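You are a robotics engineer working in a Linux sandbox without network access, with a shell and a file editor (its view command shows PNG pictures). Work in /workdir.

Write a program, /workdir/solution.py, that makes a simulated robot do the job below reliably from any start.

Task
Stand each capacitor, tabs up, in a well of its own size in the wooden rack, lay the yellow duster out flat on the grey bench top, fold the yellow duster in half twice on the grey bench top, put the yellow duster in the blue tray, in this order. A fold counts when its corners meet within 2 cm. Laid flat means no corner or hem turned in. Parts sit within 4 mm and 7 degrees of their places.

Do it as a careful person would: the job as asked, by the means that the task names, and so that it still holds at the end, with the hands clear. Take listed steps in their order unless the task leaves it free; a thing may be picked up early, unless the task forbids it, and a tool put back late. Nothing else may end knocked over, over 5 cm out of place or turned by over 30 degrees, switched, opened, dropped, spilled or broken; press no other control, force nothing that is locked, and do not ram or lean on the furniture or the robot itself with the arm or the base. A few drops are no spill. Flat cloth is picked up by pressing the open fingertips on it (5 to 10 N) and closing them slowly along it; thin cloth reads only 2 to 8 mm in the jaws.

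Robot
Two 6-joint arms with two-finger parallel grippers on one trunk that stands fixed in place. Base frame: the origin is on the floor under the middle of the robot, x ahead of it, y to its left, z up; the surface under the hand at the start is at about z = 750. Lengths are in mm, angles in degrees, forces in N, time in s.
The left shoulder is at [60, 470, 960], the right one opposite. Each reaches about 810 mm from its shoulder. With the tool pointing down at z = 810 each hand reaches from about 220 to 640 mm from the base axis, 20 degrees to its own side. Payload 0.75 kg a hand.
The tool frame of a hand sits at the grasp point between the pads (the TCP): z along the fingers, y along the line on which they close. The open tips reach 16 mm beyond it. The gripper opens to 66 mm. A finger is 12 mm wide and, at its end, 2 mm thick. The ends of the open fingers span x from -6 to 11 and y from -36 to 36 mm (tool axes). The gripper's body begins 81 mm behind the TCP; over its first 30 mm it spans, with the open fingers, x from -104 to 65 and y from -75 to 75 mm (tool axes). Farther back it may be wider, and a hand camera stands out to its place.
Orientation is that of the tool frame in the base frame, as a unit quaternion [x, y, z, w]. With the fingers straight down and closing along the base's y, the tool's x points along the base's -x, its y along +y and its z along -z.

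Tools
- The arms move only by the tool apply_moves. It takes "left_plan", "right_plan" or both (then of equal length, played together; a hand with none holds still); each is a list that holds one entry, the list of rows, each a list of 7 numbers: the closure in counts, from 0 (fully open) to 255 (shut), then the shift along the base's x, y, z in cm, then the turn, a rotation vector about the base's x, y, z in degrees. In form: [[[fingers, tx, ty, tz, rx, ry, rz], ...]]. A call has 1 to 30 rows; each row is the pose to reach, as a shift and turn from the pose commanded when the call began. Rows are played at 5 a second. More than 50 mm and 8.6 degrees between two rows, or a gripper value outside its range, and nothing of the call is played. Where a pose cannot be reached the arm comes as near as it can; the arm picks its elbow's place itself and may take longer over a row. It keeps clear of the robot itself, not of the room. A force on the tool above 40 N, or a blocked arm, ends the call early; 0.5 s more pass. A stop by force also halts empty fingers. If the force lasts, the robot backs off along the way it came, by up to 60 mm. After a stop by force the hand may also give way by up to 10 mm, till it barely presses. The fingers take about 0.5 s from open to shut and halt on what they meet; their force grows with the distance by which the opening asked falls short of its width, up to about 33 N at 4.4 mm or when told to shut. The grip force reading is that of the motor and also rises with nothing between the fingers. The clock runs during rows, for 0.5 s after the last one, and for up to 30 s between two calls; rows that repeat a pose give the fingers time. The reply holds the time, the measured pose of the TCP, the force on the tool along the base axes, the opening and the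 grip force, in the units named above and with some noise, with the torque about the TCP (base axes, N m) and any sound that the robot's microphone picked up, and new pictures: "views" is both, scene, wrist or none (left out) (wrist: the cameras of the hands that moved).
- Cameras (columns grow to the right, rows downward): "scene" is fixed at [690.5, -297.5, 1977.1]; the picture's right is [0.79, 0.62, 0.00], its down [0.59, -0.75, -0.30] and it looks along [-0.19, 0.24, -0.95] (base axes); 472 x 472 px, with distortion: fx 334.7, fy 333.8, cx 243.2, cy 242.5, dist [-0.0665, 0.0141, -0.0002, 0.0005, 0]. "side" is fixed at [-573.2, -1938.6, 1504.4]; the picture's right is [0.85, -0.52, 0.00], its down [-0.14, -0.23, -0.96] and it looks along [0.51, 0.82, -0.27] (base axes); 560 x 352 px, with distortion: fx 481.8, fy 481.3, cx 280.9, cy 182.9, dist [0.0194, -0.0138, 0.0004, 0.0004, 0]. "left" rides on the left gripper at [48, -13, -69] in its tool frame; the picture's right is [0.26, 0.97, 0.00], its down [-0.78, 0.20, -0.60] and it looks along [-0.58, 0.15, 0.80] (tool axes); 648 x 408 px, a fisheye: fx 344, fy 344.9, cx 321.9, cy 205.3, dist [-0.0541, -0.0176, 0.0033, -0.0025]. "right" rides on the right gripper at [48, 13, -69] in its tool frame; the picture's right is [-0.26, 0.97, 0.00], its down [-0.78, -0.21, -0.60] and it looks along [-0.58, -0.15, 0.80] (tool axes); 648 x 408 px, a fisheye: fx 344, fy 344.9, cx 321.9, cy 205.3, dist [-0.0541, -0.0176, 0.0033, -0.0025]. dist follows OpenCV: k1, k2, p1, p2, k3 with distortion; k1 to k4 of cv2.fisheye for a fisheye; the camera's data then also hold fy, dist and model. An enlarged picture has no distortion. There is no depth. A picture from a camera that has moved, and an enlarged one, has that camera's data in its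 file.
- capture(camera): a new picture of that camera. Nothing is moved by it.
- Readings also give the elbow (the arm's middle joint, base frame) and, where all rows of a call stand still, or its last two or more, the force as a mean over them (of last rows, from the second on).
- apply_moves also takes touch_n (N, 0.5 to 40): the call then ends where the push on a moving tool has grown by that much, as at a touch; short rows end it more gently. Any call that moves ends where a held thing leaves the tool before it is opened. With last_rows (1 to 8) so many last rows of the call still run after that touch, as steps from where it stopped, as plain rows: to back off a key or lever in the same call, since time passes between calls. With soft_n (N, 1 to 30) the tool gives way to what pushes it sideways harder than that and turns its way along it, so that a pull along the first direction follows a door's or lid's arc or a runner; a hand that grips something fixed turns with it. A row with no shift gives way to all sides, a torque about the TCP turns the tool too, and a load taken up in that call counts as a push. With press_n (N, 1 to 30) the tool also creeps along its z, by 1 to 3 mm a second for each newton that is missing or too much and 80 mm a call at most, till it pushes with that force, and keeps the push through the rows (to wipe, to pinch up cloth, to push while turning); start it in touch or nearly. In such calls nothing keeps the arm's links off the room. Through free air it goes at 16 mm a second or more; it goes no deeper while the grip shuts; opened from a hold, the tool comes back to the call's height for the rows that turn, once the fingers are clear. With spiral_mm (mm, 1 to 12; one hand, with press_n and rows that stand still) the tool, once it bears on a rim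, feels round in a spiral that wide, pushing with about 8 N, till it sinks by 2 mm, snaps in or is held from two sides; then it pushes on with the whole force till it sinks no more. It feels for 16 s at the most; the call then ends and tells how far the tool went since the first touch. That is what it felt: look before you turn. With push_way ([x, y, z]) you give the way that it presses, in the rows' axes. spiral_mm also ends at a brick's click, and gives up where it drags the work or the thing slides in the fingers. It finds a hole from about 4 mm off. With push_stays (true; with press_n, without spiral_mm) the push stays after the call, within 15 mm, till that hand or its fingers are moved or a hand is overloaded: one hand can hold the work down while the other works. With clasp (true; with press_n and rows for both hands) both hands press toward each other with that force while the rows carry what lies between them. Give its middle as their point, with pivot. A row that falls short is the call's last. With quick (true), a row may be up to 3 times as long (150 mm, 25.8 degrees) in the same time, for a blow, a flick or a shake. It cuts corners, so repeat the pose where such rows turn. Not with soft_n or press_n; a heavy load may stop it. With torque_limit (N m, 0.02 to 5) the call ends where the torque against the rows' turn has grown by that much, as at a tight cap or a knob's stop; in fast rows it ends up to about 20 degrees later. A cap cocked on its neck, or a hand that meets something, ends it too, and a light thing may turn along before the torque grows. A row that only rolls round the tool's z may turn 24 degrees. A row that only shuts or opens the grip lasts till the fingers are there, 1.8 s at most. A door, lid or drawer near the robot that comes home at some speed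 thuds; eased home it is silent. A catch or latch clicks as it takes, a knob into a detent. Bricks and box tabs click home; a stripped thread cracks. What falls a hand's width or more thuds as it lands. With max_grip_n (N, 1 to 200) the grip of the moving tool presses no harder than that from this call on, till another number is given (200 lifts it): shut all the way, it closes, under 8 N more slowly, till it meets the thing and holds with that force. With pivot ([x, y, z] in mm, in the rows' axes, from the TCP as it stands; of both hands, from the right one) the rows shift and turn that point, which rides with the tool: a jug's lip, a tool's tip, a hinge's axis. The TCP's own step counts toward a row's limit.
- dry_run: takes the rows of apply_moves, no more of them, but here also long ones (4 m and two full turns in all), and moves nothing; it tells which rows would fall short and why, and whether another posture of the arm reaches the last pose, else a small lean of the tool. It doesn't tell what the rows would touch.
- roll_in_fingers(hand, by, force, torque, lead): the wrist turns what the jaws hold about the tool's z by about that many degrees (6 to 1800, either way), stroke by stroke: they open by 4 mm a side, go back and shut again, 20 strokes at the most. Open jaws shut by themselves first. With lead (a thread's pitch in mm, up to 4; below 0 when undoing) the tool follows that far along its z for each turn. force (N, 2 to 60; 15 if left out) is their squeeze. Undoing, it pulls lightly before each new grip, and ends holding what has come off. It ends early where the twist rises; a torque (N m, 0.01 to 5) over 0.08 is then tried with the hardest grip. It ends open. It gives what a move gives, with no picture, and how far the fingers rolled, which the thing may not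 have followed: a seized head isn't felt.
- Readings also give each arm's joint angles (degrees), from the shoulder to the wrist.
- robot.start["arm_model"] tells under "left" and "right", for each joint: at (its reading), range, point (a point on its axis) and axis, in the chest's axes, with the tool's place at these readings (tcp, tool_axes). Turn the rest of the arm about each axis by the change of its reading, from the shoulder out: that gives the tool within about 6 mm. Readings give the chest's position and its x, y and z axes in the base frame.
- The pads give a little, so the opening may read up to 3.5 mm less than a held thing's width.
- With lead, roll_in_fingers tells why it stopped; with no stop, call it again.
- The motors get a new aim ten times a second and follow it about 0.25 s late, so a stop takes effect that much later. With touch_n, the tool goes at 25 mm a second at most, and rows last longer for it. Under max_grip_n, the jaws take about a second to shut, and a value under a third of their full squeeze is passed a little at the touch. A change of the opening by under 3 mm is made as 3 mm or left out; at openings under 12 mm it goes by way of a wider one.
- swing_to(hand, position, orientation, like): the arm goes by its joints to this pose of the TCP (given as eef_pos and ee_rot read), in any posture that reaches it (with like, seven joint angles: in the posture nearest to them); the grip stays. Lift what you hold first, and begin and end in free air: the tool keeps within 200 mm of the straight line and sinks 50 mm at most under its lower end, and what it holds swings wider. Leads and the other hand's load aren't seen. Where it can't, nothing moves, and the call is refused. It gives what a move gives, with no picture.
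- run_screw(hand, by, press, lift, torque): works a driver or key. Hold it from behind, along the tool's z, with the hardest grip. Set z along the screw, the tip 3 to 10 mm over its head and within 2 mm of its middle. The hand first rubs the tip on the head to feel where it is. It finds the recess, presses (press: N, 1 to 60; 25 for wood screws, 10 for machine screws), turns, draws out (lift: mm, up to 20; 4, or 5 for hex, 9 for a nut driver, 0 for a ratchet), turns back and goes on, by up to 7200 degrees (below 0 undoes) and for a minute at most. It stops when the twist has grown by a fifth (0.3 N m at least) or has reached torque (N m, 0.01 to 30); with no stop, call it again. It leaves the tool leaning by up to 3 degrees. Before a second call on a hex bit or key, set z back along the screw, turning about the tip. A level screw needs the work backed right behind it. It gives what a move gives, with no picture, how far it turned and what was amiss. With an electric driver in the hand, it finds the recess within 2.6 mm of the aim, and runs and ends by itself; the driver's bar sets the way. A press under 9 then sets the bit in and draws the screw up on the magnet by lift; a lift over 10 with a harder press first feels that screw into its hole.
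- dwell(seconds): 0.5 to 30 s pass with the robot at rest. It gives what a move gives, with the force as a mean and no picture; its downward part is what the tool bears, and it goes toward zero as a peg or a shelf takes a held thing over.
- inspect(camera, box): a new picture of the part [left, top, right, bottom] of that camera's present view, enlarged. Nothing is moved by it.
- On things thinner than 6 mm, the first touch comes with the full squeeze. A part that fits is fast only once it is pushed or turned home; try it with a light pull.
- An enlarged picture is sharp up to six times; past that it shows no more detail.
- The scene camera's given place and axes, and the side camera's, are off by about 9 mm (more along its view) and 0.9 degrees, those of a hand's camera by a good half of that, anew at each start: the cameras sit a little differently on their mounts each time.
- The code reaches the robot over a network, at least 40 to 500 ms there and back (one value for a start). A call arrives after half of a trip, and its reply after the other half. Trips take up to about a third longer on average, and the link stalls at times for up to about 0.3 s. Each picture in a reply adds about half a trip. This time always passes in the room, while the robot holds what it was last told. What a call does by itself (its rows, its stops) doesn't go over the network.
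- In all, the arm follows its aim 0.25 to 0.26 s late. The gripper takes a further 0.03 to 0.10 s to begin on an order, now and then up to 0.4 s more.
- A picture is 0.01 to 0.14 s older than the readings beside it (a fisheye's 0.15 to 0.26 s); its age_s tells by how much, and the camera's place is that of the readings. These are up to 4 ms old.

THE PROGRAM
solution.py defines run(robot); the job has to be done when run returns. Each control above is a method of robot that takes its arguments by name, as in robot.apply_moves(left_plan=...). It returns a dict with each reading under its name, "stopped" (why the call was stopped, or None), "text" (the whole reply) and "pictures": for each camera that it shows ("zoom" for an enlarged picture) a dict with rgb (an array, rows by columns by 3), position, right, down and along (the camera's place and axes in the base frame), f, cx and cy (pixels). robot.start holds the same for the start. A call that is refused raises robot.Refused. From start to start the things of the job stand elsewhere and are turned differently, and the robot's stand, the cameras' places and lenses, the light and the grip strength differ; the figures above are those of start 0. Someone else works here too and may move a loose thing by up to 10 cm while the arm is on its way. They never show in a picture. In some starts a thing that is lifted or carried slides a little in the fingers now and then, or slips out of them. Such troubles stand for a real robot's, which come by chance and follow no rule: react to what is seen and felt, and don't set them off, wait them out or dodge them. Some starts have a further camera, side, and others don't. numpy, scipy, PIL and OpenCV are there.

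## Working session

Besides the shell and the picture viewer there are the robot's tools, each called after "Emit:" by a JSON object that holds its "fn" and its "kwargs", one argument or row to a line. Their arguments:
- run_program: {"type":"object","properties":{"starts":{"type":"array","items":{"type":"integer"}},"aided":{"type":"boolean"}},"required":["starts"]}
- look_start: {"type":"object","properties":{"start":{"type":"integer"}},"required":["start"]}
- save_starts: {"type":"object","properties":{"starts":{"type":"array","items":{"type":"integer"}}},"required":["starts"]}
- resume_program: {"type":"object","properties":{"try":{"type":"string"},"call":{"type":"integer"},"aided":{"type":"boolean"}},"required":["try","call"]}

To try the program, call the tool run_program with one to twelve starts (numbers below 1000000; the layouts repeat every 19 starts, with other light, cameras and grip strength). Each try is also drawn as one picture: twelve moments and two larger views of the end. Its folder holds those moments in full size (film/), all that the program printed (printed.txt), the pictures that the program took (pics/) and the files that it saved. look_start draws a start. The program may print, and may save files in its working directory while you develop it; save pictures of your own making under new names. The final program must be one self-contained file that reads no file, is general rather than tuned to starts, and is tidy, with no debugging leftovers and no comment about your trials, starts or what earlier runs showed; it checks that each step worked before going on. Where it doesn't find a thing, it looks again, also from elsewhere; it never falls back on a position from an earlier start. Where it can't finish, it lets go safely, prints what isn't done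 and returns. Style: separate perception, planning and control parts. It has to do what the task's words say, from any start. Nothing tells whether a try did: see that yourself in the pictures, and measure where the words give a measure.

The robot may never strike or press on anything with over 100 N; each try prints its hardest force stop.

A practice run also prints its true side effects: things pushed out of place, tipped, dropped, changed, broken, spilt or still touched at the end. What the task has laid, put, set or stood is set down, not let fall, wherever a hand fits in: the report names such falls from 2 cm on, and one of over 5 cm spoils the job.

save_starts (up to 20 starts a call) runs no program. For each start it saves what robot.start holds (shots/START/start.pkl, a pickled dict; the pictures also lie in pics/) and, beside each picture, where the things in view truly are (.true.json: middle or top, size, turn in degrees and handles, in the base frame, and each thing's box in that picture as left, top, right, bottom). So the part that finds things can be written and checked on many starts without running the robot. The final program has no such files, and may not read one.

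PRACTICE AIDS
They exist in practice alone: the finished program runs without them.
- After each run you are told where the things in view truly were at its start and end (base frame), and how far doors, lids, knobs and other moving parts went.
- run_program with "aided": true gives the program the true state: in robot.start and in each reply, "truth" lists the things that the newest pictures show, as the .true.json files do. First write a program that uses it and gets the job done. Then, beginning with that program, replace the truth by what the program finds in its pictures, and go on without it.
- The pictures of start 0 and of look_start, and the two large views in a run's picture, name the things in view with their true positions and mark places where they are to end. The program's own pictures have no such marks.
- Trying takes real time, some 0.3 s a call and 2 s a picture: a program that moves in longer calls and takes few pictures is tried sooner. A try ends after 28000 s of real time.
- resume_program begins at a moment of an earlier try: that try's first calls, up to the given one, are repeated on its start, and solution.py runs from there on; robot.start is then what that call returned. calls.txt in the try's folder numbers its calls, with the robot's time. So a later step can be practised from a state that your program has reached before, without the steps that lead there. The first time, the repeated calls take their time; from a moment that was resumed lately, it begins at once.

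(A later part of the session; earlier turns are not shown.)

```bash
cd /workdir; cat src/g_planning.py
```

```text
# ======================================================================================================
# Planning: what is in the way, and poses that keep clear of it
# ======================================================================================================

STAND_FRONT, STAND_TOP_Z = 178.0, 832.0      # the robot's own stand


def box_surface(low, high, spacing):
    axes = [np.linspace(a, b, int((b - a) / spacing) + 2) for a, b in zip(low, high)]
    points = np.stack(np.meshgrid(*axes), -1).reshape(-1, 3)
    return points[np.any(np.isclose(points, low) | np.isclose(points, high), 1)]


def finger_points(opening):
    """Points on the two fingers, in the tool frame."""
    depth, across, face, side = (part.ravel() for part in np.meshgrid(
        [16, 8, 0, -10, -20, -32, -45, -60], np.linspace(-1, 1, 5), [0, 1], [-1, 1]))
    width, thickness = np.interp(depth, (-45, 16), (23, 7)), np.interp(depth, (-45, 16), (18, 3))
    return np.stack([2 + across * width, side * (opening / 2 + face * thickness), depth], 1)


HAND_BODY = np.vstack([box_surface(low, high, 18) for low, high in (
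    ((-26, -76, -110), (26, 76, -64)), ((28, -34, -100), (68, 34, -55)),
    ((-116, -25, -140), (-60, 25, -84)), ((-42, -42, -225), (42, 42, -110)))])


def hand_points(opening):
    return np.vstack([finger_points(opening), HAND_BODY])


def distance_to_block(points, top, size, wall=np.inf):
    """From a block that stands on the bench, or from its walls; `top` is the pose of the middle of its upper face."""
    local = carry(inverse(top), points)
    across = outside(np.abs(local[:, :2]) - size[:2] / 2)
    return outside(np.c_[np.maximum(across, -wall - across), local[:, 2]])


@dataclass
class Room:
    """What is known of the things on the bench."""
    bench: np.ndarray = None
    card: np.ndarray = None
    tray: np.ndarray = None
    rack: np.ndarray = None
    capacitors: list = field(default_factory=list)
    tray_wall: float = np.inf                # the tray counts as solid unless a hand is meant to go into it

    @property
    def front(self):
        """The x of the bench's near edge."""
        return self.bench[0, 3] - BENCH_SIZE[0] / 2

    @property
    def wall(self):
        return self.bench[1, 3] + BENCH_SIZE[1] / 2 + WALL_GAP

    def well_floor(self, well):
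        return carry(self.rack, WELLS[well][1]) - WELL_DEPTH * UP

    def free_wells(self, kind):
        """The wells of this size that no capacitor fills or covers."""
        return [well for well, (size, _) in enumerate(WELLS) if size == kind and all(
            each.distances(self.well_floor(well)[None] + (WELL_DEPTH + 15) * UP)[0] > kind.radius + 2 for each in self.capacitors)]

    def all_seated(self):
        return sum(each.well is not None for each in self.capacitors) == len(WELLS)

    def loose_capacitors(self):
        return [each for each in self.capacitors if each.well is None]

    def neighbours(self, foot, but):
        """The capacitors that may be in the way of a hand that comes down on `foot`, the nearest first."""
        near = [each for each in self.capacitors if each is not but and flat_distance(each.middle, foot) < 125]
        return sorted(near, key=lambda each: flat_distance(each.middle, foot))

    def place_rack(self, pose):
        self.rack = pose
        for each in self.capacitors:
            if each.well is not None:
                each.pose = make_pose(self.well_floor(each.well))

    def with_open_tray(self):
        return replace(self, tray_wall=10.0)

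    def in_tray(self, points, margin=0.0):
        return within(carry(inverse(self.tray), points), TRAY_SIZE, -margin)

    def over_rack(self, points):
        return within(carry(inverse(self.rack), points), RACK_SIZE)

    def open_bench(self, points):
        """Which points lie on the bench, but not under the rack or the card."""
        return (within(carry(inverse(self.bench), points), BENCH_SIZE, 5) & (self.furniture_gaps(points) > WALL_GAP - 5)
                & ~within(carry(inverse(self.rack), points), RACK_SIZE, 5))

    def furniture_gaps(self, points):
        """Each point's distance from the wall, the robot's stand and the instruction card."""
        gaps = np.minimum(self.wall - points[:, 1], outside(np.c_[points[:, 0] - STAND_FRONT, points[:, 2] - STAND_TOP_Z]))
        if self.card is not None:
            local = carry(inverse(self.card), points)
            front = local @ unit((-CARD_SIZE[2], 0, CARD_RIDGE))
            gaps = np.minimum(gaps, outside(np.c_[front, np.abs(local[:, 1]) - CARD_SIZE[1] / 2]))
        return gaps

    def thing_gaps(self, points, spared=()):
        """Each point's distance from the rack, the tray and the capacitors, but for those `spared`."""
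        gaps = [distance_to_block(points, *block) for block in ((self.rack, RACK_SIZE), (self.tray, TRAY_SIZE, self.tray_wall))
                if block[0] is not None]
        gaps += [each.distances(points) for each in self.capacitors if each not in spared]
        return np.min(gaps + [np.full(len(points), np.inf)], 0)

    def clearance(self, pose, opening=FULL_OPENING, spared=()):
        """How near a hand comes to anything; the furniture's place is less sure, so it counts as nearer."""
        points = carry(pose, hand_points(opening))
        return min(self.furniture_gaps(points).min() - 8, self.thing_gaps(points, spared).min(),
                   carry(pose, HAND_BODY)[:, 2].min() - BENCH_Z)


def ease_of(model, pose):
    """How many degrees the arm is from a limit, from full stretch or from a straight wrist at this pose."""
    joints = model.joints_for(pose)
    if joints is None:
        return -1.0
    return float(np.degrees(min(model.chain.margin(joints), joints[2] - np.radians(12), joints[4] - np.radians(6))))


def viewing_pose(model, target, axes, distance, ahead=14.0):
    """The pose from which the hand's camera sees `target` so many degrees ahead of the fingers' direction."""
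    way = np.array([-np.sin(np.radians(ahead)), 0.0, np.cos(np.radians(ahead))])
    return make_pose(target - axes @ (model.seat[:3, 3] * (1, 0, 1) + distance * way), axes)


# Yaw, lean, roll, the camera's distance, and how far ahead of the fingers the rack appears.
SURVEY_STAGES = (
    ('left', ((-25, -3, 0, 420, 42), (0, -5, 0, 420, 42), (30, -3, 0, 420, 42), (65, 10, 0, 390, 38))),
    ('left', ((35, 25, 10, 290, 14), (30, 5, -22, 270, 14), (0, 3, 0, 270, 14), (-30, 5, 18, 270, 14), (-15, 28, 0, 290, 14),
              (5, 12, 0, 290, 30))),
    ('right', ((65, 25, 0, 470, 30), (85, 10, 0, 480, 42), (45, 22, 22, 480, 36), (70, 32, -20, 560, 34),
               (100, 22, 15, 600, 44), (60, 18, 25, 640, 48), (80, 38, 0, 600, 28), (78, 12, -12, 700, 52))))
SURVEY_FLOOR_Z = 895.0


def survey_poses(room, model, ways):
    """Varied poses from which a hand's camera sees the rack."""
    poses = []
    for yaw, lean, roll, distance, ahead in ways:
        for more in itertools.product((0, 40, 80, 120), (0, 10, 20), (0, 20)):
            pose = viewing_pose(model, room.rack[:3, 3], tool_axes(yaw + more[2], lean + more[1], roll), distance + more[0], ahead)
            pose = lifted(pose, max(0.0, SURVEY_FLOOR_Z - pose[2, 3]))
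            if ease_of(model, pose) > 8 and room.clearance(pose) > 30:
                poses.append(pose)
                break
    return poses


def resting_pose(side):
    return make_pose((260, 500, 1040) if side == 'left' else (280, -440, 1020), tool_axes())


def arm_solids(model, joints):
    """Point sets whose hulls hold the arm."""
    _, _, (_, shoulder, elbow, _, wrist, _) = model.chain.forward(joints)
    ball = 42 * unit(box_surface((-1, -1, -1), (1, 1, 1), 1.5))
    tool = model.tool(joints)
    return [np.vstack([shoulder + ball, elbow + ball]), np.vstack([elbow + ball, wrist + ball]),
            carry(tool, HAND_BODY), carry(tool, finger_points(FULL_OPENING))]


def hidden_by_fingers(view, tool, opening):
    """Mask of what the hand's own fingers, and the lens's rim, hide in its camera's picture."""
    pixels = np.stack(np.meshgrid(*map(np.arange, view.size)), -1)
    hidden = np.linalg.norm(pixels - view.centre, axis=-1) > (318 if view.model == 'fisheye' else np.inf)
    for side in (-1, 1):
        outline_of_finger = [(x, side * (opening / 2 + y), z) for z, xs, ys in ((17.5, (-5, 9), (-0.5, 4)), (-50, (-23, 27), (4, 34)))
                             for x in xs for y in ys]
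        hidden |= view.covered_by(carry(tool, outline_of_finger))
    return hidden


GRIP_DEPTH = 14.0                            # of the pads, below a capacitor's lid
GRIP_ROOM, RELEASE_ROOM = 14.0, 8.0          # by how much the fingers open wider than a capacitor
UPRIGHT_LEANS = (0.0, 10.0, 20.0, 28.0, 36.0, -12.0, -24.0)
RIGHTING_LEANS = (52.0, -46.0, 60.0, -53.0)  # with which a hand that took a capacitor off its side stands it up


def upright_hold(kind, lean, depth=GRIP_DEPTH):
    """The pose in the tool frame of an upright capacitor that is taken with this lean."""
    axes = tool_axes(0, lean)
    return inverse(make_pose((kind.height - depth) * UP - axes @ PAD, axes))


def hand_for(held, foot, yaw):
    """The hand's pose that stands a held capacitor on `foot`."""
    return level_pose(*foot, np.radians(yaw)) @ inverse(held)


def best_yaw(room, model, capacitor, held, foot, room_to_open):
    """The merit and the yaw of the best way to come down on `foot` with this hold; the yaw is None if there is no way."""
    best, opening = (-np.inf, None), 2 * capacitor.kind.radius + room_to_open
    natural = np.degrees(bearing(foot - model.chain.shoulder)) / 2
    for yaw in sorted(np.arange(-120.0, 121.0, 10.0), key=lambda yaw: abs(yaw - natural)):
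        pose, detour = hand_for(held, foot, yaw), 0.06 * abs(yaw - natural)
        if 9.0 - detour <= best[0]:
            break
        gap = min(room.clearance(lifted(pose, height), opening, (capacitor,)) for height in (0, 20, 45))
        if gap > 1.5:
            ease = min(ease_of(model, lifted(pose, height)) for height in (-5, 110))
            merit = min(gap, 9.0) - detour - 0.3 * max(0.0, 20 - ease)
            if ease > 4 and merit > best[0]:
                best = (merit, yaw)
    return best


def plan_transfer(room, model, capacitor, well):
    """Merit, lean and yaw for taking a capacitor such that it can be stood in this well; None if there is no way."""
    plans = []
    for lean in UPRIGHT_LEANS:
        held = upright_hold(capacitor.kind, lean)
        first, yaw = best_yaw(room, model, capacitor, held, capacitor.foot, GRIP_ROOM)
        second, _ = best_yaw(room, model, capacitor, held, room.well_floor(well), RELEASE_ROOM)
        if np.isfinite(first + second):
            plans.append((first + second - 0.1 * abs(lean), lean, yaw))
            if plans[-1][0] > 14:
                break
    return max(plans, default=None)


def transfer_of(room, model, capacitor):
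    """Merit, well, lean and yaw for taking a capacitor as it is to a well; None if there is no way."""
    for well in room.free_wells(capacitor.kind) if capacitor.upright else ():
        plan = plan_transfer(room, model, capacitor, well)
        if plan is not None:
            return plan[0], well, *plan[1:]
    return None


def next_transfer(room, model, may_crowd):
    """The capacitor to take next, its well, and the lean and yaw of the grip; those near the rack go first.

    One that is seated next to a loose one may bar the way to that, so it goes only if it `may_crowd`.
    """
    best = None
    for capacitor in sorted(room.loose_capacitors(), key=lambda each: flat_distance(each.foot, room.rack[:3, 3])):
        plan = transfer_of(room, model, capacitor)
        if plan is None or not may_crowd and any(each.well is None for each in room.neighbours(room.well_floor(plan[1]), capacitor)):
            continue
        if best is None or plan[0] > best[0]:
            best = (plan[0], capacitor, *plan[1:])
        if best[0] > 11:
            break
    return None if best is None else best[1:]


def free_spots(room, capacitor, near):
    """Places on the bench where a capacitor can stand with room round it, the nearest first."""
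    spots = at_height(np.array(list(itertools.product(np.arange(room.front + 45, 560, 20), np.arange(280, room.wall - 90, 20)))), BENCH_Z)
    spots = spots[np.minimum(room.thing_gaps(spots + 20 * UP, (capacitor,)), room.furniture_gaps(spots)) > capacitor.kind.radius + 25]
    return spots[np.argsort(flat_distance(spots, near))]


def spare_spots(room, capacitor):
    return free_spots(room, capacitor, np.array([340.0, room.wall - 240]))[:40:4]


def swing_route(room, model, start, end, spared=()):
    """Poses that lead up from `start`, by evenly turning joints to above `end`, and down to it; None if there is no such way."""
    for height in (910.0, 950.0, 990.0):
        tops = [lifted(pose, max(0.0, height - pose[2, 3])) for pose in (start, end)]
        if min(ease_of(model, pose) for pose in tops) > 3:
            route = [model.tool(joints) for joints in np.linspace(*map(model.joints_for, tops), 14)]
            if all(pose[2, 3] > 900 and room.clearance(pose, 50.0, spared) > 1 for pose in route):
                return route + [end]
    return None


def can_come_down(room, model, capacitor, pose):
    opening = 2 * capacitor.kind.radius + GRIP_ROOM
    return (min(ease_of(model, lifted(pose, height)) for height in (0, 140)) > 4
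            and min(room.clearance(lifted(pose, height), opening, (capacitor,)) for height in (0, 20, 45, 80)) > 1.5)


def lying_grips(room, model, capacitor, leans, depth):
    """The holds and the hand's poses with which a lying capacitor can be taken, this share of its height from the lid."""
    for lean in leans:
        held = upright_hold(capacitor.kind, lean, depth * capacitor.kind.height)
        grip = capacitor.pose @ level_pose(0, 0, 0, np.pi * (lean < 0)) @ inverse(held)
        if can_come_down(room, model, capacitor, grip):
            yield held, grip


def upright_grips(room, model, capacitor):
    for lean in UPRIGHT_LEANS + (44.0, -36.0):
        held = upright_hold(capacitor.kind, lean)
        _, yaw = best_yaw(room, model, capacitor, held, capacitor.foot, GRIP_ROOM)
        if yaw is not None:
            yield held, hand_for(held, capacitor.foot, yaw)


def ways_to_shift(room, model, capacitor):
    """The hand's poses at the grip and at the release that stand a capacitor on a free spot, or else lay it there.

    Which end bears the tabs is sure only on the bench, so one that lies on the rack is laid on the bench first.
    """
    kind, spots = capacitor.kind, spare_spots(room, capacitor)
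    if capacitor.upright or capacitor.foot[2] < RACK_TOP_Z:
        grips = upright_grips(room, model, capacitor) if capacitor.upright else lying_grips(room, model, capacitor, RIGHTING_LEANS, 0.35)
        for (held, grip), foot in itertools.product(grips, spots):
            _, yaw = best_yaw(room, model, capacitor, held, foot, RELEASE_ROOM)
            if yaw is not None:
                yield grip, hand_for(held, foot - 3 * UP, yaw)
    grips = () if capacitor.upright else lying_grips(room, model, capacitor, (90, -90, 72, -72, 108, -108, 56, -50, 128, -126), 0.5)
    for (_, grip), spot, tabs in itertools.product(grips, spots, np.radians([180, -135, 135, -90, 90, 0])):
        laid = Capacitor(kind, lying_pose(spot + kind.radius * UP, tabs, kind))
        then = replace(room, capacitors=[each for each in room.capacitors if each is not capacitor])
        release = laid.pose @ inverse(capacitor.pose) @ grip
        if (then.thing_gaps(laid.hull()).min() > 15 and can_come_down(then, model, laid, release)
                and any(lying_grips(then, model, laid, RIGHTING_LEANS, 0.35))):
            yield grip, release


def stuck_capacitors(room, model):
    """The loose capacitors that lie, or that can't go to their wells from where they stand but could from elsewhere."""
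    def better_elsewhere(capacitor):
        return any(transfer_of(room, model, Capacitor(capacitor.kind, make_pose(spot))) for spot in spare_spots(room, capacitor)[::3])

    stuck = [each for each in room.loose_capacitors()
             if not each.upright or (transfer_of(room, model, each) is None and better_elsewhere(each))]
    return sorted(stuck, key=lambda each: (each.upright, -each.foot[2]))


def next_shift(room, model, capacitors):
    """The first of these capacitors that can be taken to a free spot, the hand's pose at the grip, and its route from there."""
    for capacitor in capacitors:
        for grip, release in ways_to_shift(room, model, capacitor):
            route = swing_route(room, model, grip, release, (capacitor,))
            if route is not None and swing_route(room, model, resting_pose('left'), grip) is not None:
                return capacitor, grip, route
    return None


def scouting_poses(room, model, shift):
    """Poses from which the left hand's camera sees its half of the bench, and the rack from several sides."""
    poses = []
    places = [((room.front + 25, room.wall - back), 0, -10) for back in (490, 330, 170)]
    places += [(room.rack[:2, 3] + offset, yaw, 0) for offset, yaw in (((-60, 90), -10), ((20, -10), 0), ((-70, -110), 15))]
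    for place, yaw, lean in places:
        for back, more in ((0, 0), (40, 5), (80, 10), (120, 20), (170, 30)):
            x, y = np.asarray(place) + shift[:2] - (back, 0)
            pose = make_pose((max(x, 250), min(y, room.wall - 130), 985.0), tool_axes(yaw, lean + more))
            if ease_of(model, pose) > 8 and room.clearance(pose) > 25:
                poses.append(pose)
                break
    return poses


def least_gap(room, start, end, points, spared):
    """How near these points of the tool frame come to anything on the straight way between two poses."""
    count = int(np.linalg.norm(end[:3, 3] - start[:3, 3]) / 15) + 5
    swept = np.vstack([carry(blend(start, end, share), points) for share in np.linspace(0, 1, count)])
    return min(room.thing_gaps(swept, spared).min(), room.furniture_gaps(swept).min() + 6)


def route_over(room, start, end, points, spared=(), floor=0.0):
    """Poses that lead up from `start`, across as low as is safe but not under `floor`, and down to `end`."""
    for height in max(min(start[2, 3], end[2, 3]), floor) + np.arange(0.0, 200.0, 12.0):
        first, second = (lifted(pose, max(0.0, height - pose[2, 3])) for pose in (start, end))
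        if least_gap(room, first, second, points, spared) > 14:
            break
    return [first, second, end]
```

```bash
cd /workdir; cat src/j_survey.py src/k_racking.py
```

```text
# ======================================================================================================
# The job: looking round
# ======================================================================================================

def hidden_by_arms(rig, view):
    return np.any([view.covered_by(solid) for arm in rig.arms for solid in arm_solids(arm.model, arm.joints)], 0)


def hand_view(rig, arm):
    """A picture from a hand's camera and the mask of what its fingers hide."""
    view = rig.look(arm)
    return view, hidden_by_fingers(view, arm.pose, arm.opening)


def rack_points(rack, margin=15.0):
    return carry(rack, box_corners(RACK_SIZE + 2 * margin))


def find_furniture(rig, room):
    scene = rig.overview()
    room.bench = find_bench(scene)
    room.card = find_card(scene, room.bench)
    room.tray = find_tray(scene, level_pose(500, 0, BENCH_Z + TRAY_SIZE[2], 0), 400, 88)


def rack_from_above(rig, room):
    """Finds the rack with the scene camera; gives the picture and its mask."""
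    view = rig.overview()
    rough = search_rack(view, level_pose(520, 200, RACK_TOP_Z, -np.pi / 2), 320, 88, hidden_by_arms(rig, view))
    view = rig.overview(rack_points(rough, 25))
    hidden = hidden_by_arms(rig, view)
    room.place_rack(search_rack(view, rough, 12, 4, hidden))
    hidden |= hidden_by_capacitors(room.capacitors, view)
    sighting = fit_rack(view, room.rack, level=True, hidden=hidden)
    if sighting is not None and sighting.sure:
        room.place_rack(sighting.pose)
    return view, hidden


def scene_shot(rig, room):
    view, hidden = rack_from_above(rig, room)
    sighting = fit_rack(view, room.rack, level=False, hidden=hidden)
    if sighting is None or not sighting.sure:
        raise Trouble('the scene camera does not show the rack')
    return RackShot.of(None, None, inverse(rig.scene_pose) @ sighting.pose, sighting.information)


def follow_furniture(rig, room, view):
    """Finds the tray and the rack anew if this picture of the scene camera shows them elsewhere."""
    tray = find_tray(view, room.tray, 120, 32)
    if tray is not None and separation(tray, room.tray)[0] > 6:
        room.tray = tray
    if separation(search_rack(view, room.rack, 120, 32, hidden_by_arms(rig, view)), room.rack)[0] > 12:
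        rack_from_above(rig, room)


def photograph_rack(rig, room, arm, ways):
    """Takes one hand round the rack; gives its shots of the rack, and each whole picture with the joints behind it."""
    shots, pictures = [], []
    for pose in survey_poses(room, arm.model, ways):
        rig.go(arm, pose)
        view, hidden = hand_view(rig, arm)
        pictures.append((view, arm.joints))
        rough = aim_at_rack(view, room.rack, hidden)
        if np.linalg.norm(view.position - rough[:3, 3]) > 350:
            view = rig.look(arm, rack_points(rough))
        for _ in range(2):
            sighting = fit_rack(view, rough, level=False, hidden=hidden_by_fingers(view, arm.pose, arm.opening))
            if sighting is not None and sighting.support > 150 and sighting.share > 0.65:
                shots.append(RackShot.of(arm.model, arm.joints, inverse(arm.pose @ arm.model.seat) @ sighting.pose, sighting.information))
                break
            rough = rough if sighting is None else sighting.pose
    return shots, pictures


def calibrate_on_rack(rig, room):
    """Calibrates both arms and the scene camera, in stages; gives the left hand's views."""
    rig.move({arm: [resting_pose(arm.side)] for arm in rig.arms})
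    find_furniture(rig, room)
    shots, pictures, fingers = [scene_shot(rig, room)], {arm: [] for arm in rig.arms}, {}
    for side, ways in SURVEY_STAGES:
        arm = getattr(rig, side)
        if arm is rig.right:
            rig.go(rig.left, lifted(rig.left.pose, max(0.0, 960 - rig.left.position[2])), resting_pose('left'))
        new_shots, new_pictures = photograph_rack(rig, room, arm, ways)
        if len(new_shots) < len(ways) / 2:
            raise Trouble(f'the {side} hand does not see the rack')
        shots, pictures[arm] = shots + new_shots, pictures[arm] + new_pictures
        views = [view.placed(arm.model.mount) for view, _ in pictures[arm]]
        fingers[arm.model] = (views[0], find_fingertips(views))
        rig.scene_pose, room.rack, trusted = calibrate(shots, fingers, rig.scene_given, room.rack)
        if not trusted[0] or trusted.mean() < 0.75:
            raise Trouble('the cameras do not agree on the rack')
        if ways is SURVEY_STAGES[0][1]:
            find_furniture(rig, room)
    rig.go(rig.right, resting_pose('right'))
    rack = room.rack
    rack_from_above(rig, room)
    if separation(rack, room.rack)[0] > 3:
        raise Trouble('the rack has been moved')
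    find_furniture(rig, room)
    model = rig.left.model
    return [view.placed(model.tool(joints) @ model.seat) for view, joints in pictures[rig.left]]


def survey(rig):
    """Finds the fixed things and calibrates the robot; gives the room and the left hand's views of it."""
    room = Room()
    for _ in range(3):
        try:
            return room, calibrate_on_rack(rig, room)
        except Trouble as trouble:
            print(f'Looking round again: {trouble}.')
    raise Trouble('the robot could not be calibrated on the rack')


# ======================================================================================================
# The job: the capacitors
# ======================================================================================================

TRAVEL_Z = 875.0                             # an empty hand at this height passes over everything that stands


def travel(rig, room, arm, pose):
    """Takes an empty hand to a pose, over the things on the bench."""
    rig.go(arm, *route_over(room, arm.pose, pose, hand_points(FULL_OPENING), floor=TRAVEL_Z))


def track_rack(room, view, hidden):
    """Corrects the rack's pose from a picture; tells whether that shows it about where it was."""
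    sighting = fit_rack(view, room.rack, level=True, hidden=hidden | hidden_by_capacitors(room.capacitors, view))
    if sighting is None or not sighting.sure:
        return False
    change = pose_change(inverse(room.rack) @ sighting.pose)[[0, 1, 5]]
    x, y, yaw = np.linalg.solve(sighting.information + np.diag([4.0, 4.0, 20.0]), sighting.information @ change)
    room.place_rack(room.rack @ level_pose(x, y, 0, np.radians(yaw)))
    return True


def scene_tiles(rig, room):
    """Enlarged pictures of the bench's left half from the scene camera, with their masks."""
    views = [rig.overview(circle(185, 16)[0] + (room.front + ahead, room.wall - back, BENCH_Z + 40))
             for ahead, back in itertools.product((110, 350), (150, 390))]
    return [(view, hidden_by_arms(rig, view)) for view in views]


def scout(rig, room, turn_number):
    """Looks for the rack and all capacitors anew; each turn looks from somewhat other places."""
    arm, pictures = rig.left, []
    arm.closure = 0.0
    for pose in scouting_poses(room, arm.model, 35 * min(turn_number, 1) * heading(2.4 * turn_number)):
        travel(rig, room, arm, pose)
        pictures.append(hand_view(rig, arm))
    travel(rig, room, arm, resting_pose('left'))
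    follow_furniture(rig, room, rig.overview())
    room.capacitors = list_capacitors(room, pictures + scene_tiles(rig, room))


def sight_standing(rig, arm, capacitor):
    """Looks at a capacitor from just above it; gives its foot, or None if it isn't there."""
    view, hidden = hand_view(rig, arm)
    found = CapacitorSearch([(view, hidden)]).standing(make_pose(capacitor.foot), (110, 110), (capacitor.kind,), step=1.0)
    near = [each for score, each in found if score > 0.3 and flat_distance(each.foot, capacitor.foot) < 8]
    return fit_standing(view, near[0], hidden) if near else None


def holds(arm, kind):
    return -4.5 < arm.opening - 2 * kind.radius < 2.5 and arm.grip_force > 8


def take_capacitor(rig, room, capacitor, lean, yaw):
    """Grips an upright capacitor; gives the hold."""
    arm, kind = rig.left, capacitor.kind
    held = upright_hold(kind, lean)
    arm.closure = closure_for(2 * kind.radius + GRIP_ROOM)
    travel(rig, room, arm, lifted(hand_for(held, capacitor.foot, yaw), 48))
    foot = sight_standing(rig, arm, capacitor)
    if foot is None:
        raise Trouble(f'the {kind.name} capacitor is not where it was')
    capacitor.pose = make_pose(foot)
    grip = hand_for(held, foot, yaw)
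    rig.go(arm, lifted(grip, 30), grip, speed=80)
    rig.settle(arm, grip, tolerance=2.0, tries=2)
    rig.grip({arm: 0.0}, rows=4)
    if not holds(arm, kind):
        raise Trouble(f'the fingers missed the {kind.name} capacitor')
    arm.friction.expect_new_load()
    view, hidden = hand_view(rig, arm)
    held = shifted(held, (inverse(arm.pose) @ make_pose(foot) - held)[:3, 3] * (1, 0, 1))
    return Hold(kind, held, view.placed(arm.model.seat), hidden)


def carry_capacitor(rig, room, capacitor, hold, foot, yaw):
    """Carries a capacitor till its foot is there, and looks; tells if it has stayed fast, and if the rack is in its place."""
    arm = rig.left
    points = np.vstack([hand_points(arm.opening), Capacitor(hold.kind, hold.pose).hull(4)])
    rig.go(arm, *route_over(room, arm.pose, hand_for(hold.pose, foot, yaw), points, (capacitor,)), speed=120)
    view, hidden = hand_view(rig, arm)
    if not holds(arm, hold.kind):
        raise Trouble(f'the {hold.kind.name} capacitor has slipped out')
    slide = hold.update(view.placed(arm.model.seat))
    capacitor.pose = arm.pose @ hold.pose
    return slide < 2, track_rack(room, view, hidden)


def let_go(rig, capacitor):
    arm = rig.left
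    rig.grip({arm: 2 * capacitor.kind.radius + RELEASE_ROOM}, rows=2)
    arm.friction.expect_new_load()
    rig.go(arm, lifted(arm.pose, 50), speed=100, free=False)


def stand_in_well(rig, room, capacitor, hold, well):
    """Lowers a held capacitor into a well; if it meets the rim, it is lifted and aimed anew."""
    arm, misses, rack_sought = rig.left, 0, False
    for _ in range(12):
        _, yaw = best_yaw(room, arm.model, capacitor, hold.pose, room.well_floor(well), RELEASE_ROOM)
        if yaw is None:
            raise Trouble(f'there is no way into the {hold.kind.name} well')

        def over_rim(height):
            aside = (misses > 1) * 1.5 * heading(2.4 * misses)
            return hand_for(hold.pose, room.well_floor(well) + aside + (WELL_DEPTH + height) * UP, yaw)

        fast, rack_seen = carry_capacitor(rig, room, capacitor, hold, room.well_floor(well) + (WELL_DEPTH + 20) * UP, yaw)
        if not rack_seen and not rack_sought:
            carry_capacitor(rig, room, capacitor, hold, np.array([300.0, room.wall - 200, TRAVEL_Z]), yaw)
            rack_from_above(rig, room)
            rack_sought = True
        elif fast:
            rig.go(arm, over_rim(4), speed=50)
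            rig.settle(arm, over_rim(4), tolerance=1.3, tries=3)
            rig.go(arm, over_rim(-7), speed=20, free=False)
            if (arm.pose @ hold.pose)[2, 3] < RACK_TOP_Z - 3.5:
                rig.go(arm, over_rim(-WELL_DEPTH - 1.5), speed=30, free=False)
                if (arm.pose @ hold.pose)[2, 3] < RACK_TOP_Z - WELL_DEPTH + 5:
                    capacitor.well, capacitor.pose = well, make_pose(room.well_floor(well))
                    return let_go(rig, capacitor)
            rig.go(arm, over_rim(20), speed=50, free=False)
            misses, rack_sought = misses + 1, False
    raise Trouble(f'the {hold.kind.name} capacitor does not go into its well')


def set_capacitor_down(rig, room, capacitor, hold):
    """Stands a held capacitor on the nearest free part of the bench."""
    arm = rig.left
    for foot in free_spots(room, capacitor, arm.position):
        _, yaw = best_yaw(room, arm.model, capacitor, hold.pose, foot, RELEASE_ROOM)
        if yaw is not None:
            carry_capacitor(rig, room, capacitor, hold, foot + 20 * UP, yaw)
            rig.go(arm, hand_for(hold.pose, foot + 6 * UP, yaw), speed=50)
            rig.go(arm, hand_for(hold.pose, foot - 1.5 * UP, yaw), speed=20, free=False)
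            capacitor.pose = make_pose(foot)
            return let_go(rig, capacitor)


def back_off(rig, arm):
    """Takes an empty hand straight up, clear of the things on the bench."""
    rig.grip({arm: min(FULL_OPENING, arm.opening + RELEASE_ROOM)})
    rig.go(arm, lifted(arm.pose, max(0.0, TRAVEL_Z - arm.position[2])), speed=80, free=False)


def move_capacitor(rig, room, capacitor, well, lean, yaw):
    """Takes one capacitor to its well; if that fails, the hand ends empty and clear, and the trouble is passed on."""
    arm, hold = rig.left, None
    try:
        hold = take_capacitor(rig, room, capacitor, lean, yaw)
        stand_in_well(rig, room, capacitor, hold, well)
    except Trouble:
        if hold is not None and holds(arm, hold.kind):
            set_capacitor_down(rig, room, capacitor, hold)
        back_off(rig, arm)
        raise


def shift_capacitor(rig, room, capacitor, grip, route):
    """Takes a capacitor that has fallen over, or stands awkwardly, to a free spot on the bench."""
    arm = rig.left

    def swing(pose):
        rig.go(arm, *(swing_route(room, arm.model, arm.pose, pose) or route_over(room, arm.pose, pose, hand_points(arm.opening))), spin=50)

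    arm.closure = closure_for(2 * capacitor.kind.radius + GRIP_ROOM)
    swing(resting_pose('left'))
    swing(lifted(grip, 50))
    try:
        rig.go(arm, grip, speed=60, free=False)
        rig.grip({arm: 0.0}, rows=4)
        if not holds(arm, capacitor.kind):
            raise Trouble(f'the fingers missed the {capacitor.kind.name} capacitor')
        rig.go(arm, lifted(grip, WELL_DEPTH + 5), speed=30, free=False)
        rig.go(arm, *route[:-1], lifted(route[-1], 15), speed=120, spin=45, free=False)
        rig.go(arm, route[-1], speed=25, free=False)
        capacitor.well, capacitor.pose = None, route[-1] @ inverse(grip) @ capacitor.pose
        let_go(rig, capacitor)
    finally:
        back_off(rig, arm)
        swing(resting_pose('left'))


def work_through(rig, room):
    """Seats capacitors till one has to be shifted first; if the hand doesn't get at that one, it shifts those round it."""
    model = rig.left.model
    while room.loose_capacitors():
        transfer = next_transfer(room, model, may_crowd=False)
        stuck = [] if transfer else stuck_capacitors(room, model)
        if shift := next_shift(room, model, stuck):
            return shift_capacitor(rig, room, *shift)
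        if transfer := transfer or next_transfer(room, model, may_crowd=True):
            move_capacitor(rig, room, *transfer)
            continue
        for neighbour in room.neighbours(stuck[0].middle, stuck[0]) if stuck else ():
            if shift := next_shift(room, model, [neighbour]):
                shift_capacitor(rig, room, *shift)
                if next_shift(room, model, stuck[:1]):
                    break
        return


def rack_capacitors(rig, room, views):
    """Stands all capacitors in their wells, and sees that they are there."""
    arm = rig.left
    pictures = [(view, hidden_by_fingers(view, view.pose @ inverse(arm.model.seat), FULL_OPENING)) for view in views]
    room.capacitors = list_capacitors(room, pictures + scene_tiles(rig, room))
    for turn_number in range(16):
        try:
            if len(room.capacitors) == len(WELLS) or turn_number % 2:     # one that isn't seen might be knocked over
                work_through(rig, room)
        except Trouble as trouble:
            print(f'Looking again: {trouble}.')
        scout(rig, room, turn_number)
        if room.all_seated():
            return
    raise Trouble('not all capacitors are in their wells')
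```

```bash
cd /workdir; cat src/a_head.py src/e_duster.py
```

```text
"""Rack the capacitors, lay the duster out flat, fold it twice and put it in the tray.

Parts of this file: geometry, perception, calibration, planning, control, and the job itself.
Lengths are in mm. Angles are in radians unless a name or a comment says degrees. Poses are 4 x 4 matrices.
"""
import copy
import itertools
from contextlib import suppress
from dataclasses import dataclass, field, replace

import cv2
import numpy as np
from scipy import ndimage
from scipy.optimize import least_squares
from scipy.spatial import cKDTree
from scipy.spatial.transform import Rotation

BENCH_Z = 750.0
BENCH_SIZE = np.array([700.0, 1050.0])
WALL_GAP = 12.0                              # between the bench's left edge and the wall
RACK_SIZE = np.array([230.0, 130.0, 28.0])
RACK_TOP_Z = BENCH_Z + RACK_SIZE[2]
LABEL_SIZE, LABEL_Y = (26.0, 9.0), -55.6     # the coloured mark before each pair of wells
WELL_DEPTH = 20.0
WELL_PLAY = 0.3                              # a well's radius less that of its capacitor
TRAY_SIZE = np.array([280.0, 230.0, 30.0])
TRAY_FLOOR_Z = BENCH_Z + 4.0
CARD_SIZE = np.array([193.0, 420.0, 265.0])  # the instruction card, which stands like a tent
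CARD_RIDGE = 135.0                           # behind its front foot
DUSTER_SIZE = np.array([392.0, 294.0])
CHECK, STRIPE = 48.7, 8.0                    # the duster's pattern: each check has a stripe along two of its sides
CLOTH_Z = BENCH_Z + 1.5
TAB_HEIGHT = 9.0
TIP_REACH = 16.0                             # of the fingertips beyond the TCP
FULL_OPENING = 66.0
PAD = np.array([2.0, 0.0, 8.0])              # where the fingers bear on a rigid thing, in the tool frame
TIP = np.array([2.0, 0.0, TIP_REACH])        # between the fingers' ends, in the tool frame
AHEAD, RIGHTWARD, UP = np.diag([1.0, -1.0, 1.0])


@dataclass(frozen=True)
class Kind:
    """A size of capacitor, and the place of its two wells along the rack."""
    name: str
    radius: float
    height: float
    lid: float                               # radius of the dark disc that bears the tabs
    well_x: float


KINDS = (Kind('blue', 12.5, 55.0, 10.2, -87.5), Kind('white', 15.0, 62.0, 12.7, -33.5),
         Kind('silver', 17.5, 70.0, 15.2, 24.5), Kind('black', 20.0, 76.7, 20.0, 86.5))
WELLS = tuple((kind, np.array([kind.well_x, y, 0.0])) for kind in KINDS for y in (35.5, -22.5))


class Trouble(Exception):
    """A step could not be done."""


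class Slip(Trouble):
    """A move ended because what was between the fingers has left them."""



# ======================================================================================================
# Perception: the duster
# ======================================================================================================

def stripe_colour(rgb):
    return ramp(-shares(rgb)[0], -0.8, -0.6)


def cloth_pattern(rgb):
    return np.stack([cloth_colour(rgb), cloth_colour(rgb) * stripe_colour(rgb)], -1)


@dataclass(eq=False)
class Corner:
    """A corner of the duster's outline."""
    point: np.ndarray
    sides: np.ndarray                        # the two directions that lead away from it
    likeness: float                          # of the pattern to that at a true corner
    blunt: float                             # how much of its tip is missing

    @property
    def inward(self):
        return unit(self.sides.sum(0))

    @property
    def true(self):
        return self.likeness > 0.6


class Footprint:
    """The duster as it lies on a level, from pictures and their masks; each picture fills in what those before it hide."""

    def __init__(self, pictures, grid):
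        self.grid, self.seen = grid, np.zeros(grid.points.shape[:2], bool)
        self.rgb = np.full(grid.points.shape, GREY, np.float32)
        for view, hidden in pictures:
            new = (view.sample(grid.points, ~hidden) > 0.99) & ~self.seen
            self.rgb[new] = view.sample(grid.points, smooth(view.rgb, 0.5))[new]
            self.seen |= new
        cloth = cv2.morphologyEx((cloth_colour(self.rgb) > 0.5).astype(np.uint8), cv2.MORPH_OPEN, np.ones((3, 3)))
        contours = [each for each in cv2.findContours(cloth, cv2.RETR_EXTERNAL, cv2.CHAIN_APPROX_NONE)[0]
                    if cv2.contourArea(each) * grid.step ** 2 > 600 and self._yellow_within(each)]
        self.cloth = cv2.drawContours(np.zeros_like(cloth), contours, -1, 1, cv2.FILLED) > 0
        self.outlines = [grid.point(each[:, 0]) for each in contours]

    def _yellow_within(self, contour):
        inside = cv2.drawContours(np.zeros(self.seen.shape, np.uint8), [contour], -1, 1, cv2.FILLED) > 0
        return np.mean(blueness(self.rgb[inside]) < -0.42) > 0.2

    @property
    def points(self):
        return self.grid.points[self.cloth]

    @property
    def area(self):
        return self.cloth.sum() * self.grid.step ** 2

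    def value(self, image, points):
        return values_at(image, self.grid.cell(points), 0.0)

    def depth(self):
        """How far each cell lies inside the outline."""
        return cv2.distanceTransform(self.cloth.astype(np.uint8), cv2.DIST_L2, 3) * self.grid.step

    def unseen_border(self):
        """Points of the outline at which the duster may go on out of sight."""
        points = np.vstack(self.outlines + [np.zeros((0, 3))])
        return points[self.value(cv2.erode(self.seen.astype(np.uint8), np.ones((5, 5)), borderValue=0), points) < 0.5]

    def _likeness(self, point, sides):
        u, v = np.meshgrid(np.arange(2.0, 64.0), np.arange(2.0, 64.0))
        points = point + u[..., None] * sides[0] + v[..., None] * sides[1]
        shown = self.value(self.cloth, points) > 0.99
        if shown.mean() < 0.6:
            return 0.0
        stripes = self.value(stripe_colour(self.rgb), points)[shown]
        patterns = [smooth(((u + a) % CHECK < STRIPE) | ((v + b) % CHECK < STRIPE), 2.0)[shown]
                    for a, b in itertools.product((0, STRIPE), repeat=2)]
        return max(unit(stripes - stripes.mean()) @ unit(pattern - pattern.mean()) for pattern in patterns)

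    def _corner_at(self, line, index):
        reach = np.linalg.norm(line - line[index], axis=1)
        arms = []
        for way in (-1, 1):
            run = (index + way * np.arange(min(len(line), int(60 / self.grid.step)))) % len(line)
            run = run[:np.argmax(np.r_[reach[run], np.inf] > 32)]
            points = line[run[reach[run] > 6]]
            if len(points) < 8:
                return None
            _, spread, axes = np.linalg.svd(points - points.mean(0), full_matrices=False)
            if spread[1] > 1.3 * np.sqrt(len(points)) or self.value(self.seen, points + 3 * unit(line[index] - line.mean(0))).mean() < 0.6:
                return None
            arms.append((points.mean(0), axes[0] * np.sign(axes[0] @ (points.mean(0) - line[index]))))
        (first, first_way), (second, second_way) = arms
        if abs(first_way @ second_way) > 0.45:
            return None
        sides = np.array([first_way, second_way])
        point = first + first_way * np.linalg.solve((sides * [[1], [-1]]).T[:2], (second - first)[:2])[0]
        blunt = flat_distance(line, point).min()
        if blunt > 9 or self.value(self.cloth, (point + 15 * sides.sum(0))[None])[0] < 0.5:
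            return None
        return Corner(point, sides, self._likeness(point, sides), blunt)

    def corners(self):
        """The outline's square corners, the truest first."""
        found, span = [], int(20 / self.grid.step)
        for line in self.outlines:
            sharpness = np.sum(unit(np.roll(line, span, 0) - line) * unit(np.roll(line, -span, 0) - line), 1)
            for index in np.argsort(-sharpness):
                if sharpness[index] < -0.6:
                    break
                if sharpness[index] >= sharpness.take(np.arange(index - span // 2, index + span // 2), mode='wrap').max():
                    corner = self._corner_at(line, index)
                    if corner is not None and all(flat_distance(corner.point, other.point) > 10 for other in found):
                        found.append(corner)
        return sorted(found, key=lambda corner: -corner.likeness)

    def rectangle(self, size, tolerance):
        """Four points round the outline, if that is a whole rectangle of this size, its long side first; else None."""
        corners = [corner.point for corner in self.corners() if corner.blunt < 0.55 * tolerance]
        for points in itertools.combinations(corners, 4):
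            points = np.array(sorted(points, key=lambda point: bearing(point - np.mean(points, 0))))
            points = np.roll(points, int(flat_distance(points[0], points[1]) < flat_distance(points[1], points[2])), 0)
            lengths = flat_distance(points, np.roll(points, -1, 0))
            sides = outline(points, 4, 0)[0]
            if (np.abs(lengths - np.tile(size, 2)).max() < tolerance
                    and cKDTree(np.vstack(self.outlines)).query(sides)[0].max() < tolerance):
                return points
        return None

    def frame(self):
        """The pose and the size of the least rectangle round the duster; its x is the side that points most ahead."""
        (x, y), size, angle = cv2.minAreaRect(self.points[:, :2].astype(np.float32))
        pose = level_pose(x, y, self.grid.pose[2, 3], wrapped(np.radians(angle), np.pi / 2))
        return pose, np.ptp(carry(inverse(pose), self.points), axis=0)[:2]

    def chord(self, point, way):
        """The two points at which the line through `point` leaves the duster, the one behind first."""
        strip = Grid(level_pose(*point, bearing(way)), (900, 16), 1.0)
        along = strip.local[0, self.value(self.cloth, strip.points).mean(0) > 0.5, 0]
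        if len(along) == 0:
            raise Trouble('the duster is not whole in the picture')
        return point + np.outer(along[[0, -1]], way)

    def near_width(self):
        """The duster's width just inside its near edge."""
        pose, size = self.frame()
        return flat_distance(*self.chord(pose[:3, 3] + (24 - size[0] / 2) * pose[:3, 0], pose[:3, 1]))

    def halving_points(self, way, insets):
        """The line that halves the duster across `way`: its points this far inside the right edge and the left one."""
        across = np.cross(UP, way)
        ends = self.chord(self.frame()[0][:3, 3], across)
        return [self.chord(end + (inset + 10) * inward, way).mean(0) - 10 * inward
                for end, inset, inward in zip(ends, insets, (across, -across))]

    def follows(self, point, way):
        """How well the stripes round `point` run along and across `way`, from -1 to 1."""
        patch = Grid(level_pose(*point, bearing(way)), (70, 70), 1.0)
        across, along = np.gradient(smooth(self.value(stripe_colour(self.rgb), patch.points), 1.5))
        slopes = along + 1j * across
        return np.cos(np.angle(np.sum(slopes ** 4 / (np.abs(slopes) ** 2 + 1e-9))))

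    def drift(self, view, hidden, point, window):
        """By how much a close view shows the duster shifted near `point`; None if it shows something else there."""
        near, wide = (Grid(make_pose(at_height(point, self.grid.pose[2, 3])), (size, size), 1.0) for size in (window, window + 30))
        shown = (view.sample(near.points, ~hidden) > 0.99).astype(np.float32)
        known = smooth(cloth_pattern(self.value(self.rgb, wide.points)), 1.2)
        seen = smooth(cloth_pattern(view.sample(near.points, smooth(view.rgb, 1.0))), 1.2)
        costs = cv2.matchTemplate(known, seen, cv2.TM_SQDIFF, mask=shown) / max(shown.sum(), 1.0)
        cost, _, cell, _ = cv2.minMaxLoc(costs)
        shift = np.r_[wide.half - near.half - cell, 0.0]
        return shift if cost < 0.07 and np.abs(shift).max() < 14 else None


def edge_near(view, point, way):
    """Where a close view shows the duster beginning along `way` from `point`."""
    strip = Grid(level_pose(*point, bearing(way)), (90, 40), 0.5)
    cloth = ndimage.binary_opening(cloth_colour(view.sample(strip.points, smooth(view.rgb, 0.7))) > 0.4, np.ones((1, 6)))
    rows = cloth.any(1) & ~cloth[:, 0]
    if rows.mean() < 0.5:
        raise Trouble('its edge is not where it should be')
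    return point + np.percentile(strip.local[0, cloth[rows].argmax(1), 0], 15) * way


class Silhouette:
    """The duster that hangs from `top`, as a camera beside its lower end sees it."""

    def __init__(self, view, hidden, top):
        warmth = -blueness(smooth(view.rgb, 0.8))
        parts, _ = ndimage.label((warmth > np.clip(np.median(warmth), -0.05, 0.08) + 0.16) & ~hidden)
        self.origin, self.rays = view.position, view.rays(np.argwhere(parts)[:, ::-1])
        self.way = unit(at_height(top - self.origin, 0.0))
        self.left = np.cross(UP, self.way)
        aside, up = self._passing(top)
        labels, below = parts[parts > 0], (np.abs(aside) < 90) & (up > -400) & (up < 0)
        if below.sum() < 200:
            raise Trouble('the hanging duster is not in sight')
        self.rays = self.rays[labels == np.bincount(labels[below]).argmax()]

    def _passing(self, point):
        """How far to the left of `point`, and how far above it, each ray passes."""
        spots = self.origin - point + self.rays * (self.way @ (point - self.origin) / np.maximum(self.rays @ self.way, 0.05))[:, None]
        return spots @ self.left, spots[:, 2]

    def tips(self, near):
        """The rays to the few lowest tips of the outline."""
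        aside, up = self._passing(near)
        order = np.argsort(up)
        rim = order[np.unique(np.round(aside[order] / 3), return_index=True)[1]]
        tips = rim[up[rim] == ndimage.minimum_filter1d(up[rim], 9)]
        return self.rays[tips[np.argsort(up[tips])[:4]]]

    def section(self, point):
        """How far to the left of `point` the nearest part at its height begins and ends."""
        aside, up = self._passing(point)
        aside = np.sort(aside[np.abs(up) < np.abs(up).min() + 5])
        run = min(np.split(aside, np.flatnonzero(np.diff(aside) > 4) + 1), key=lambda run: np.abs(run).min())
        return run[[0, -1]]


def lowest_tip(silhouettes, top):
    """The lowest point on which several silhouettes agree."""
    origins = np.array([each.origin for each in silhouettes])
    tips = [crossing(origins, np.array(rays)) for rays in itertools.product(*(each.tips(top) for each in silhouettes))]
    return min(tips, key=lambda tip: tip[0][2] + 8 * max(0.0, tip[1] - 3) + 2 * max(0.0, flat_distance(tip[0], top) - 110))[0]


def place_above_tip(silhouettes, tip, height):
    """A point of the hanging duster at this height, as near to its lowest tip as there is room for the fingers."""
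    point, sides, asides = at_height(tip, height), np.array([each.left for each in silhouettes]), []
    for each in silhouettes:
        ends = each.section(point)
        asides.append(np.clip(np.clip(0, *ends) + np.array([-18, 18]), *ends).mean())
    return point + np.linalg.solve(sides.T @ sides + 0.1 * np.eye(3), sides.T @ asides)


def lies_flat(footprint):
    """Whether the duster lies open with its length ahead, and with no corner or hem turned in."""
    points = footprint.rectangle(DUSTER_SIZE, 10)
    return points is not None and abs(unit(points[1] - points[0])[0]) > 0.96


def has_size(footprint, least, most):
    size = footprint.frame()[1]
    return bool(np.all((size > least) & (size < most))) and footprint.area > 0.8 * np.prod(least)


def lies_halved(footprint):
    """A layer that lies askew makes the outline larger, and a hem that is turned in makes it smaller."""
    return has_size(footprint, DUSTER_SIZE / (2, 1) - 7, DUSTER_SIZE / (2, 1) + (18, 11))


def lies_quartered(footprint, play=0.0):
    return has_size(footprint, DUSTER_SIZE / 2 - (8, 5) - play, DUSTER_SIZE / 2 + (22, 16) + play)
```

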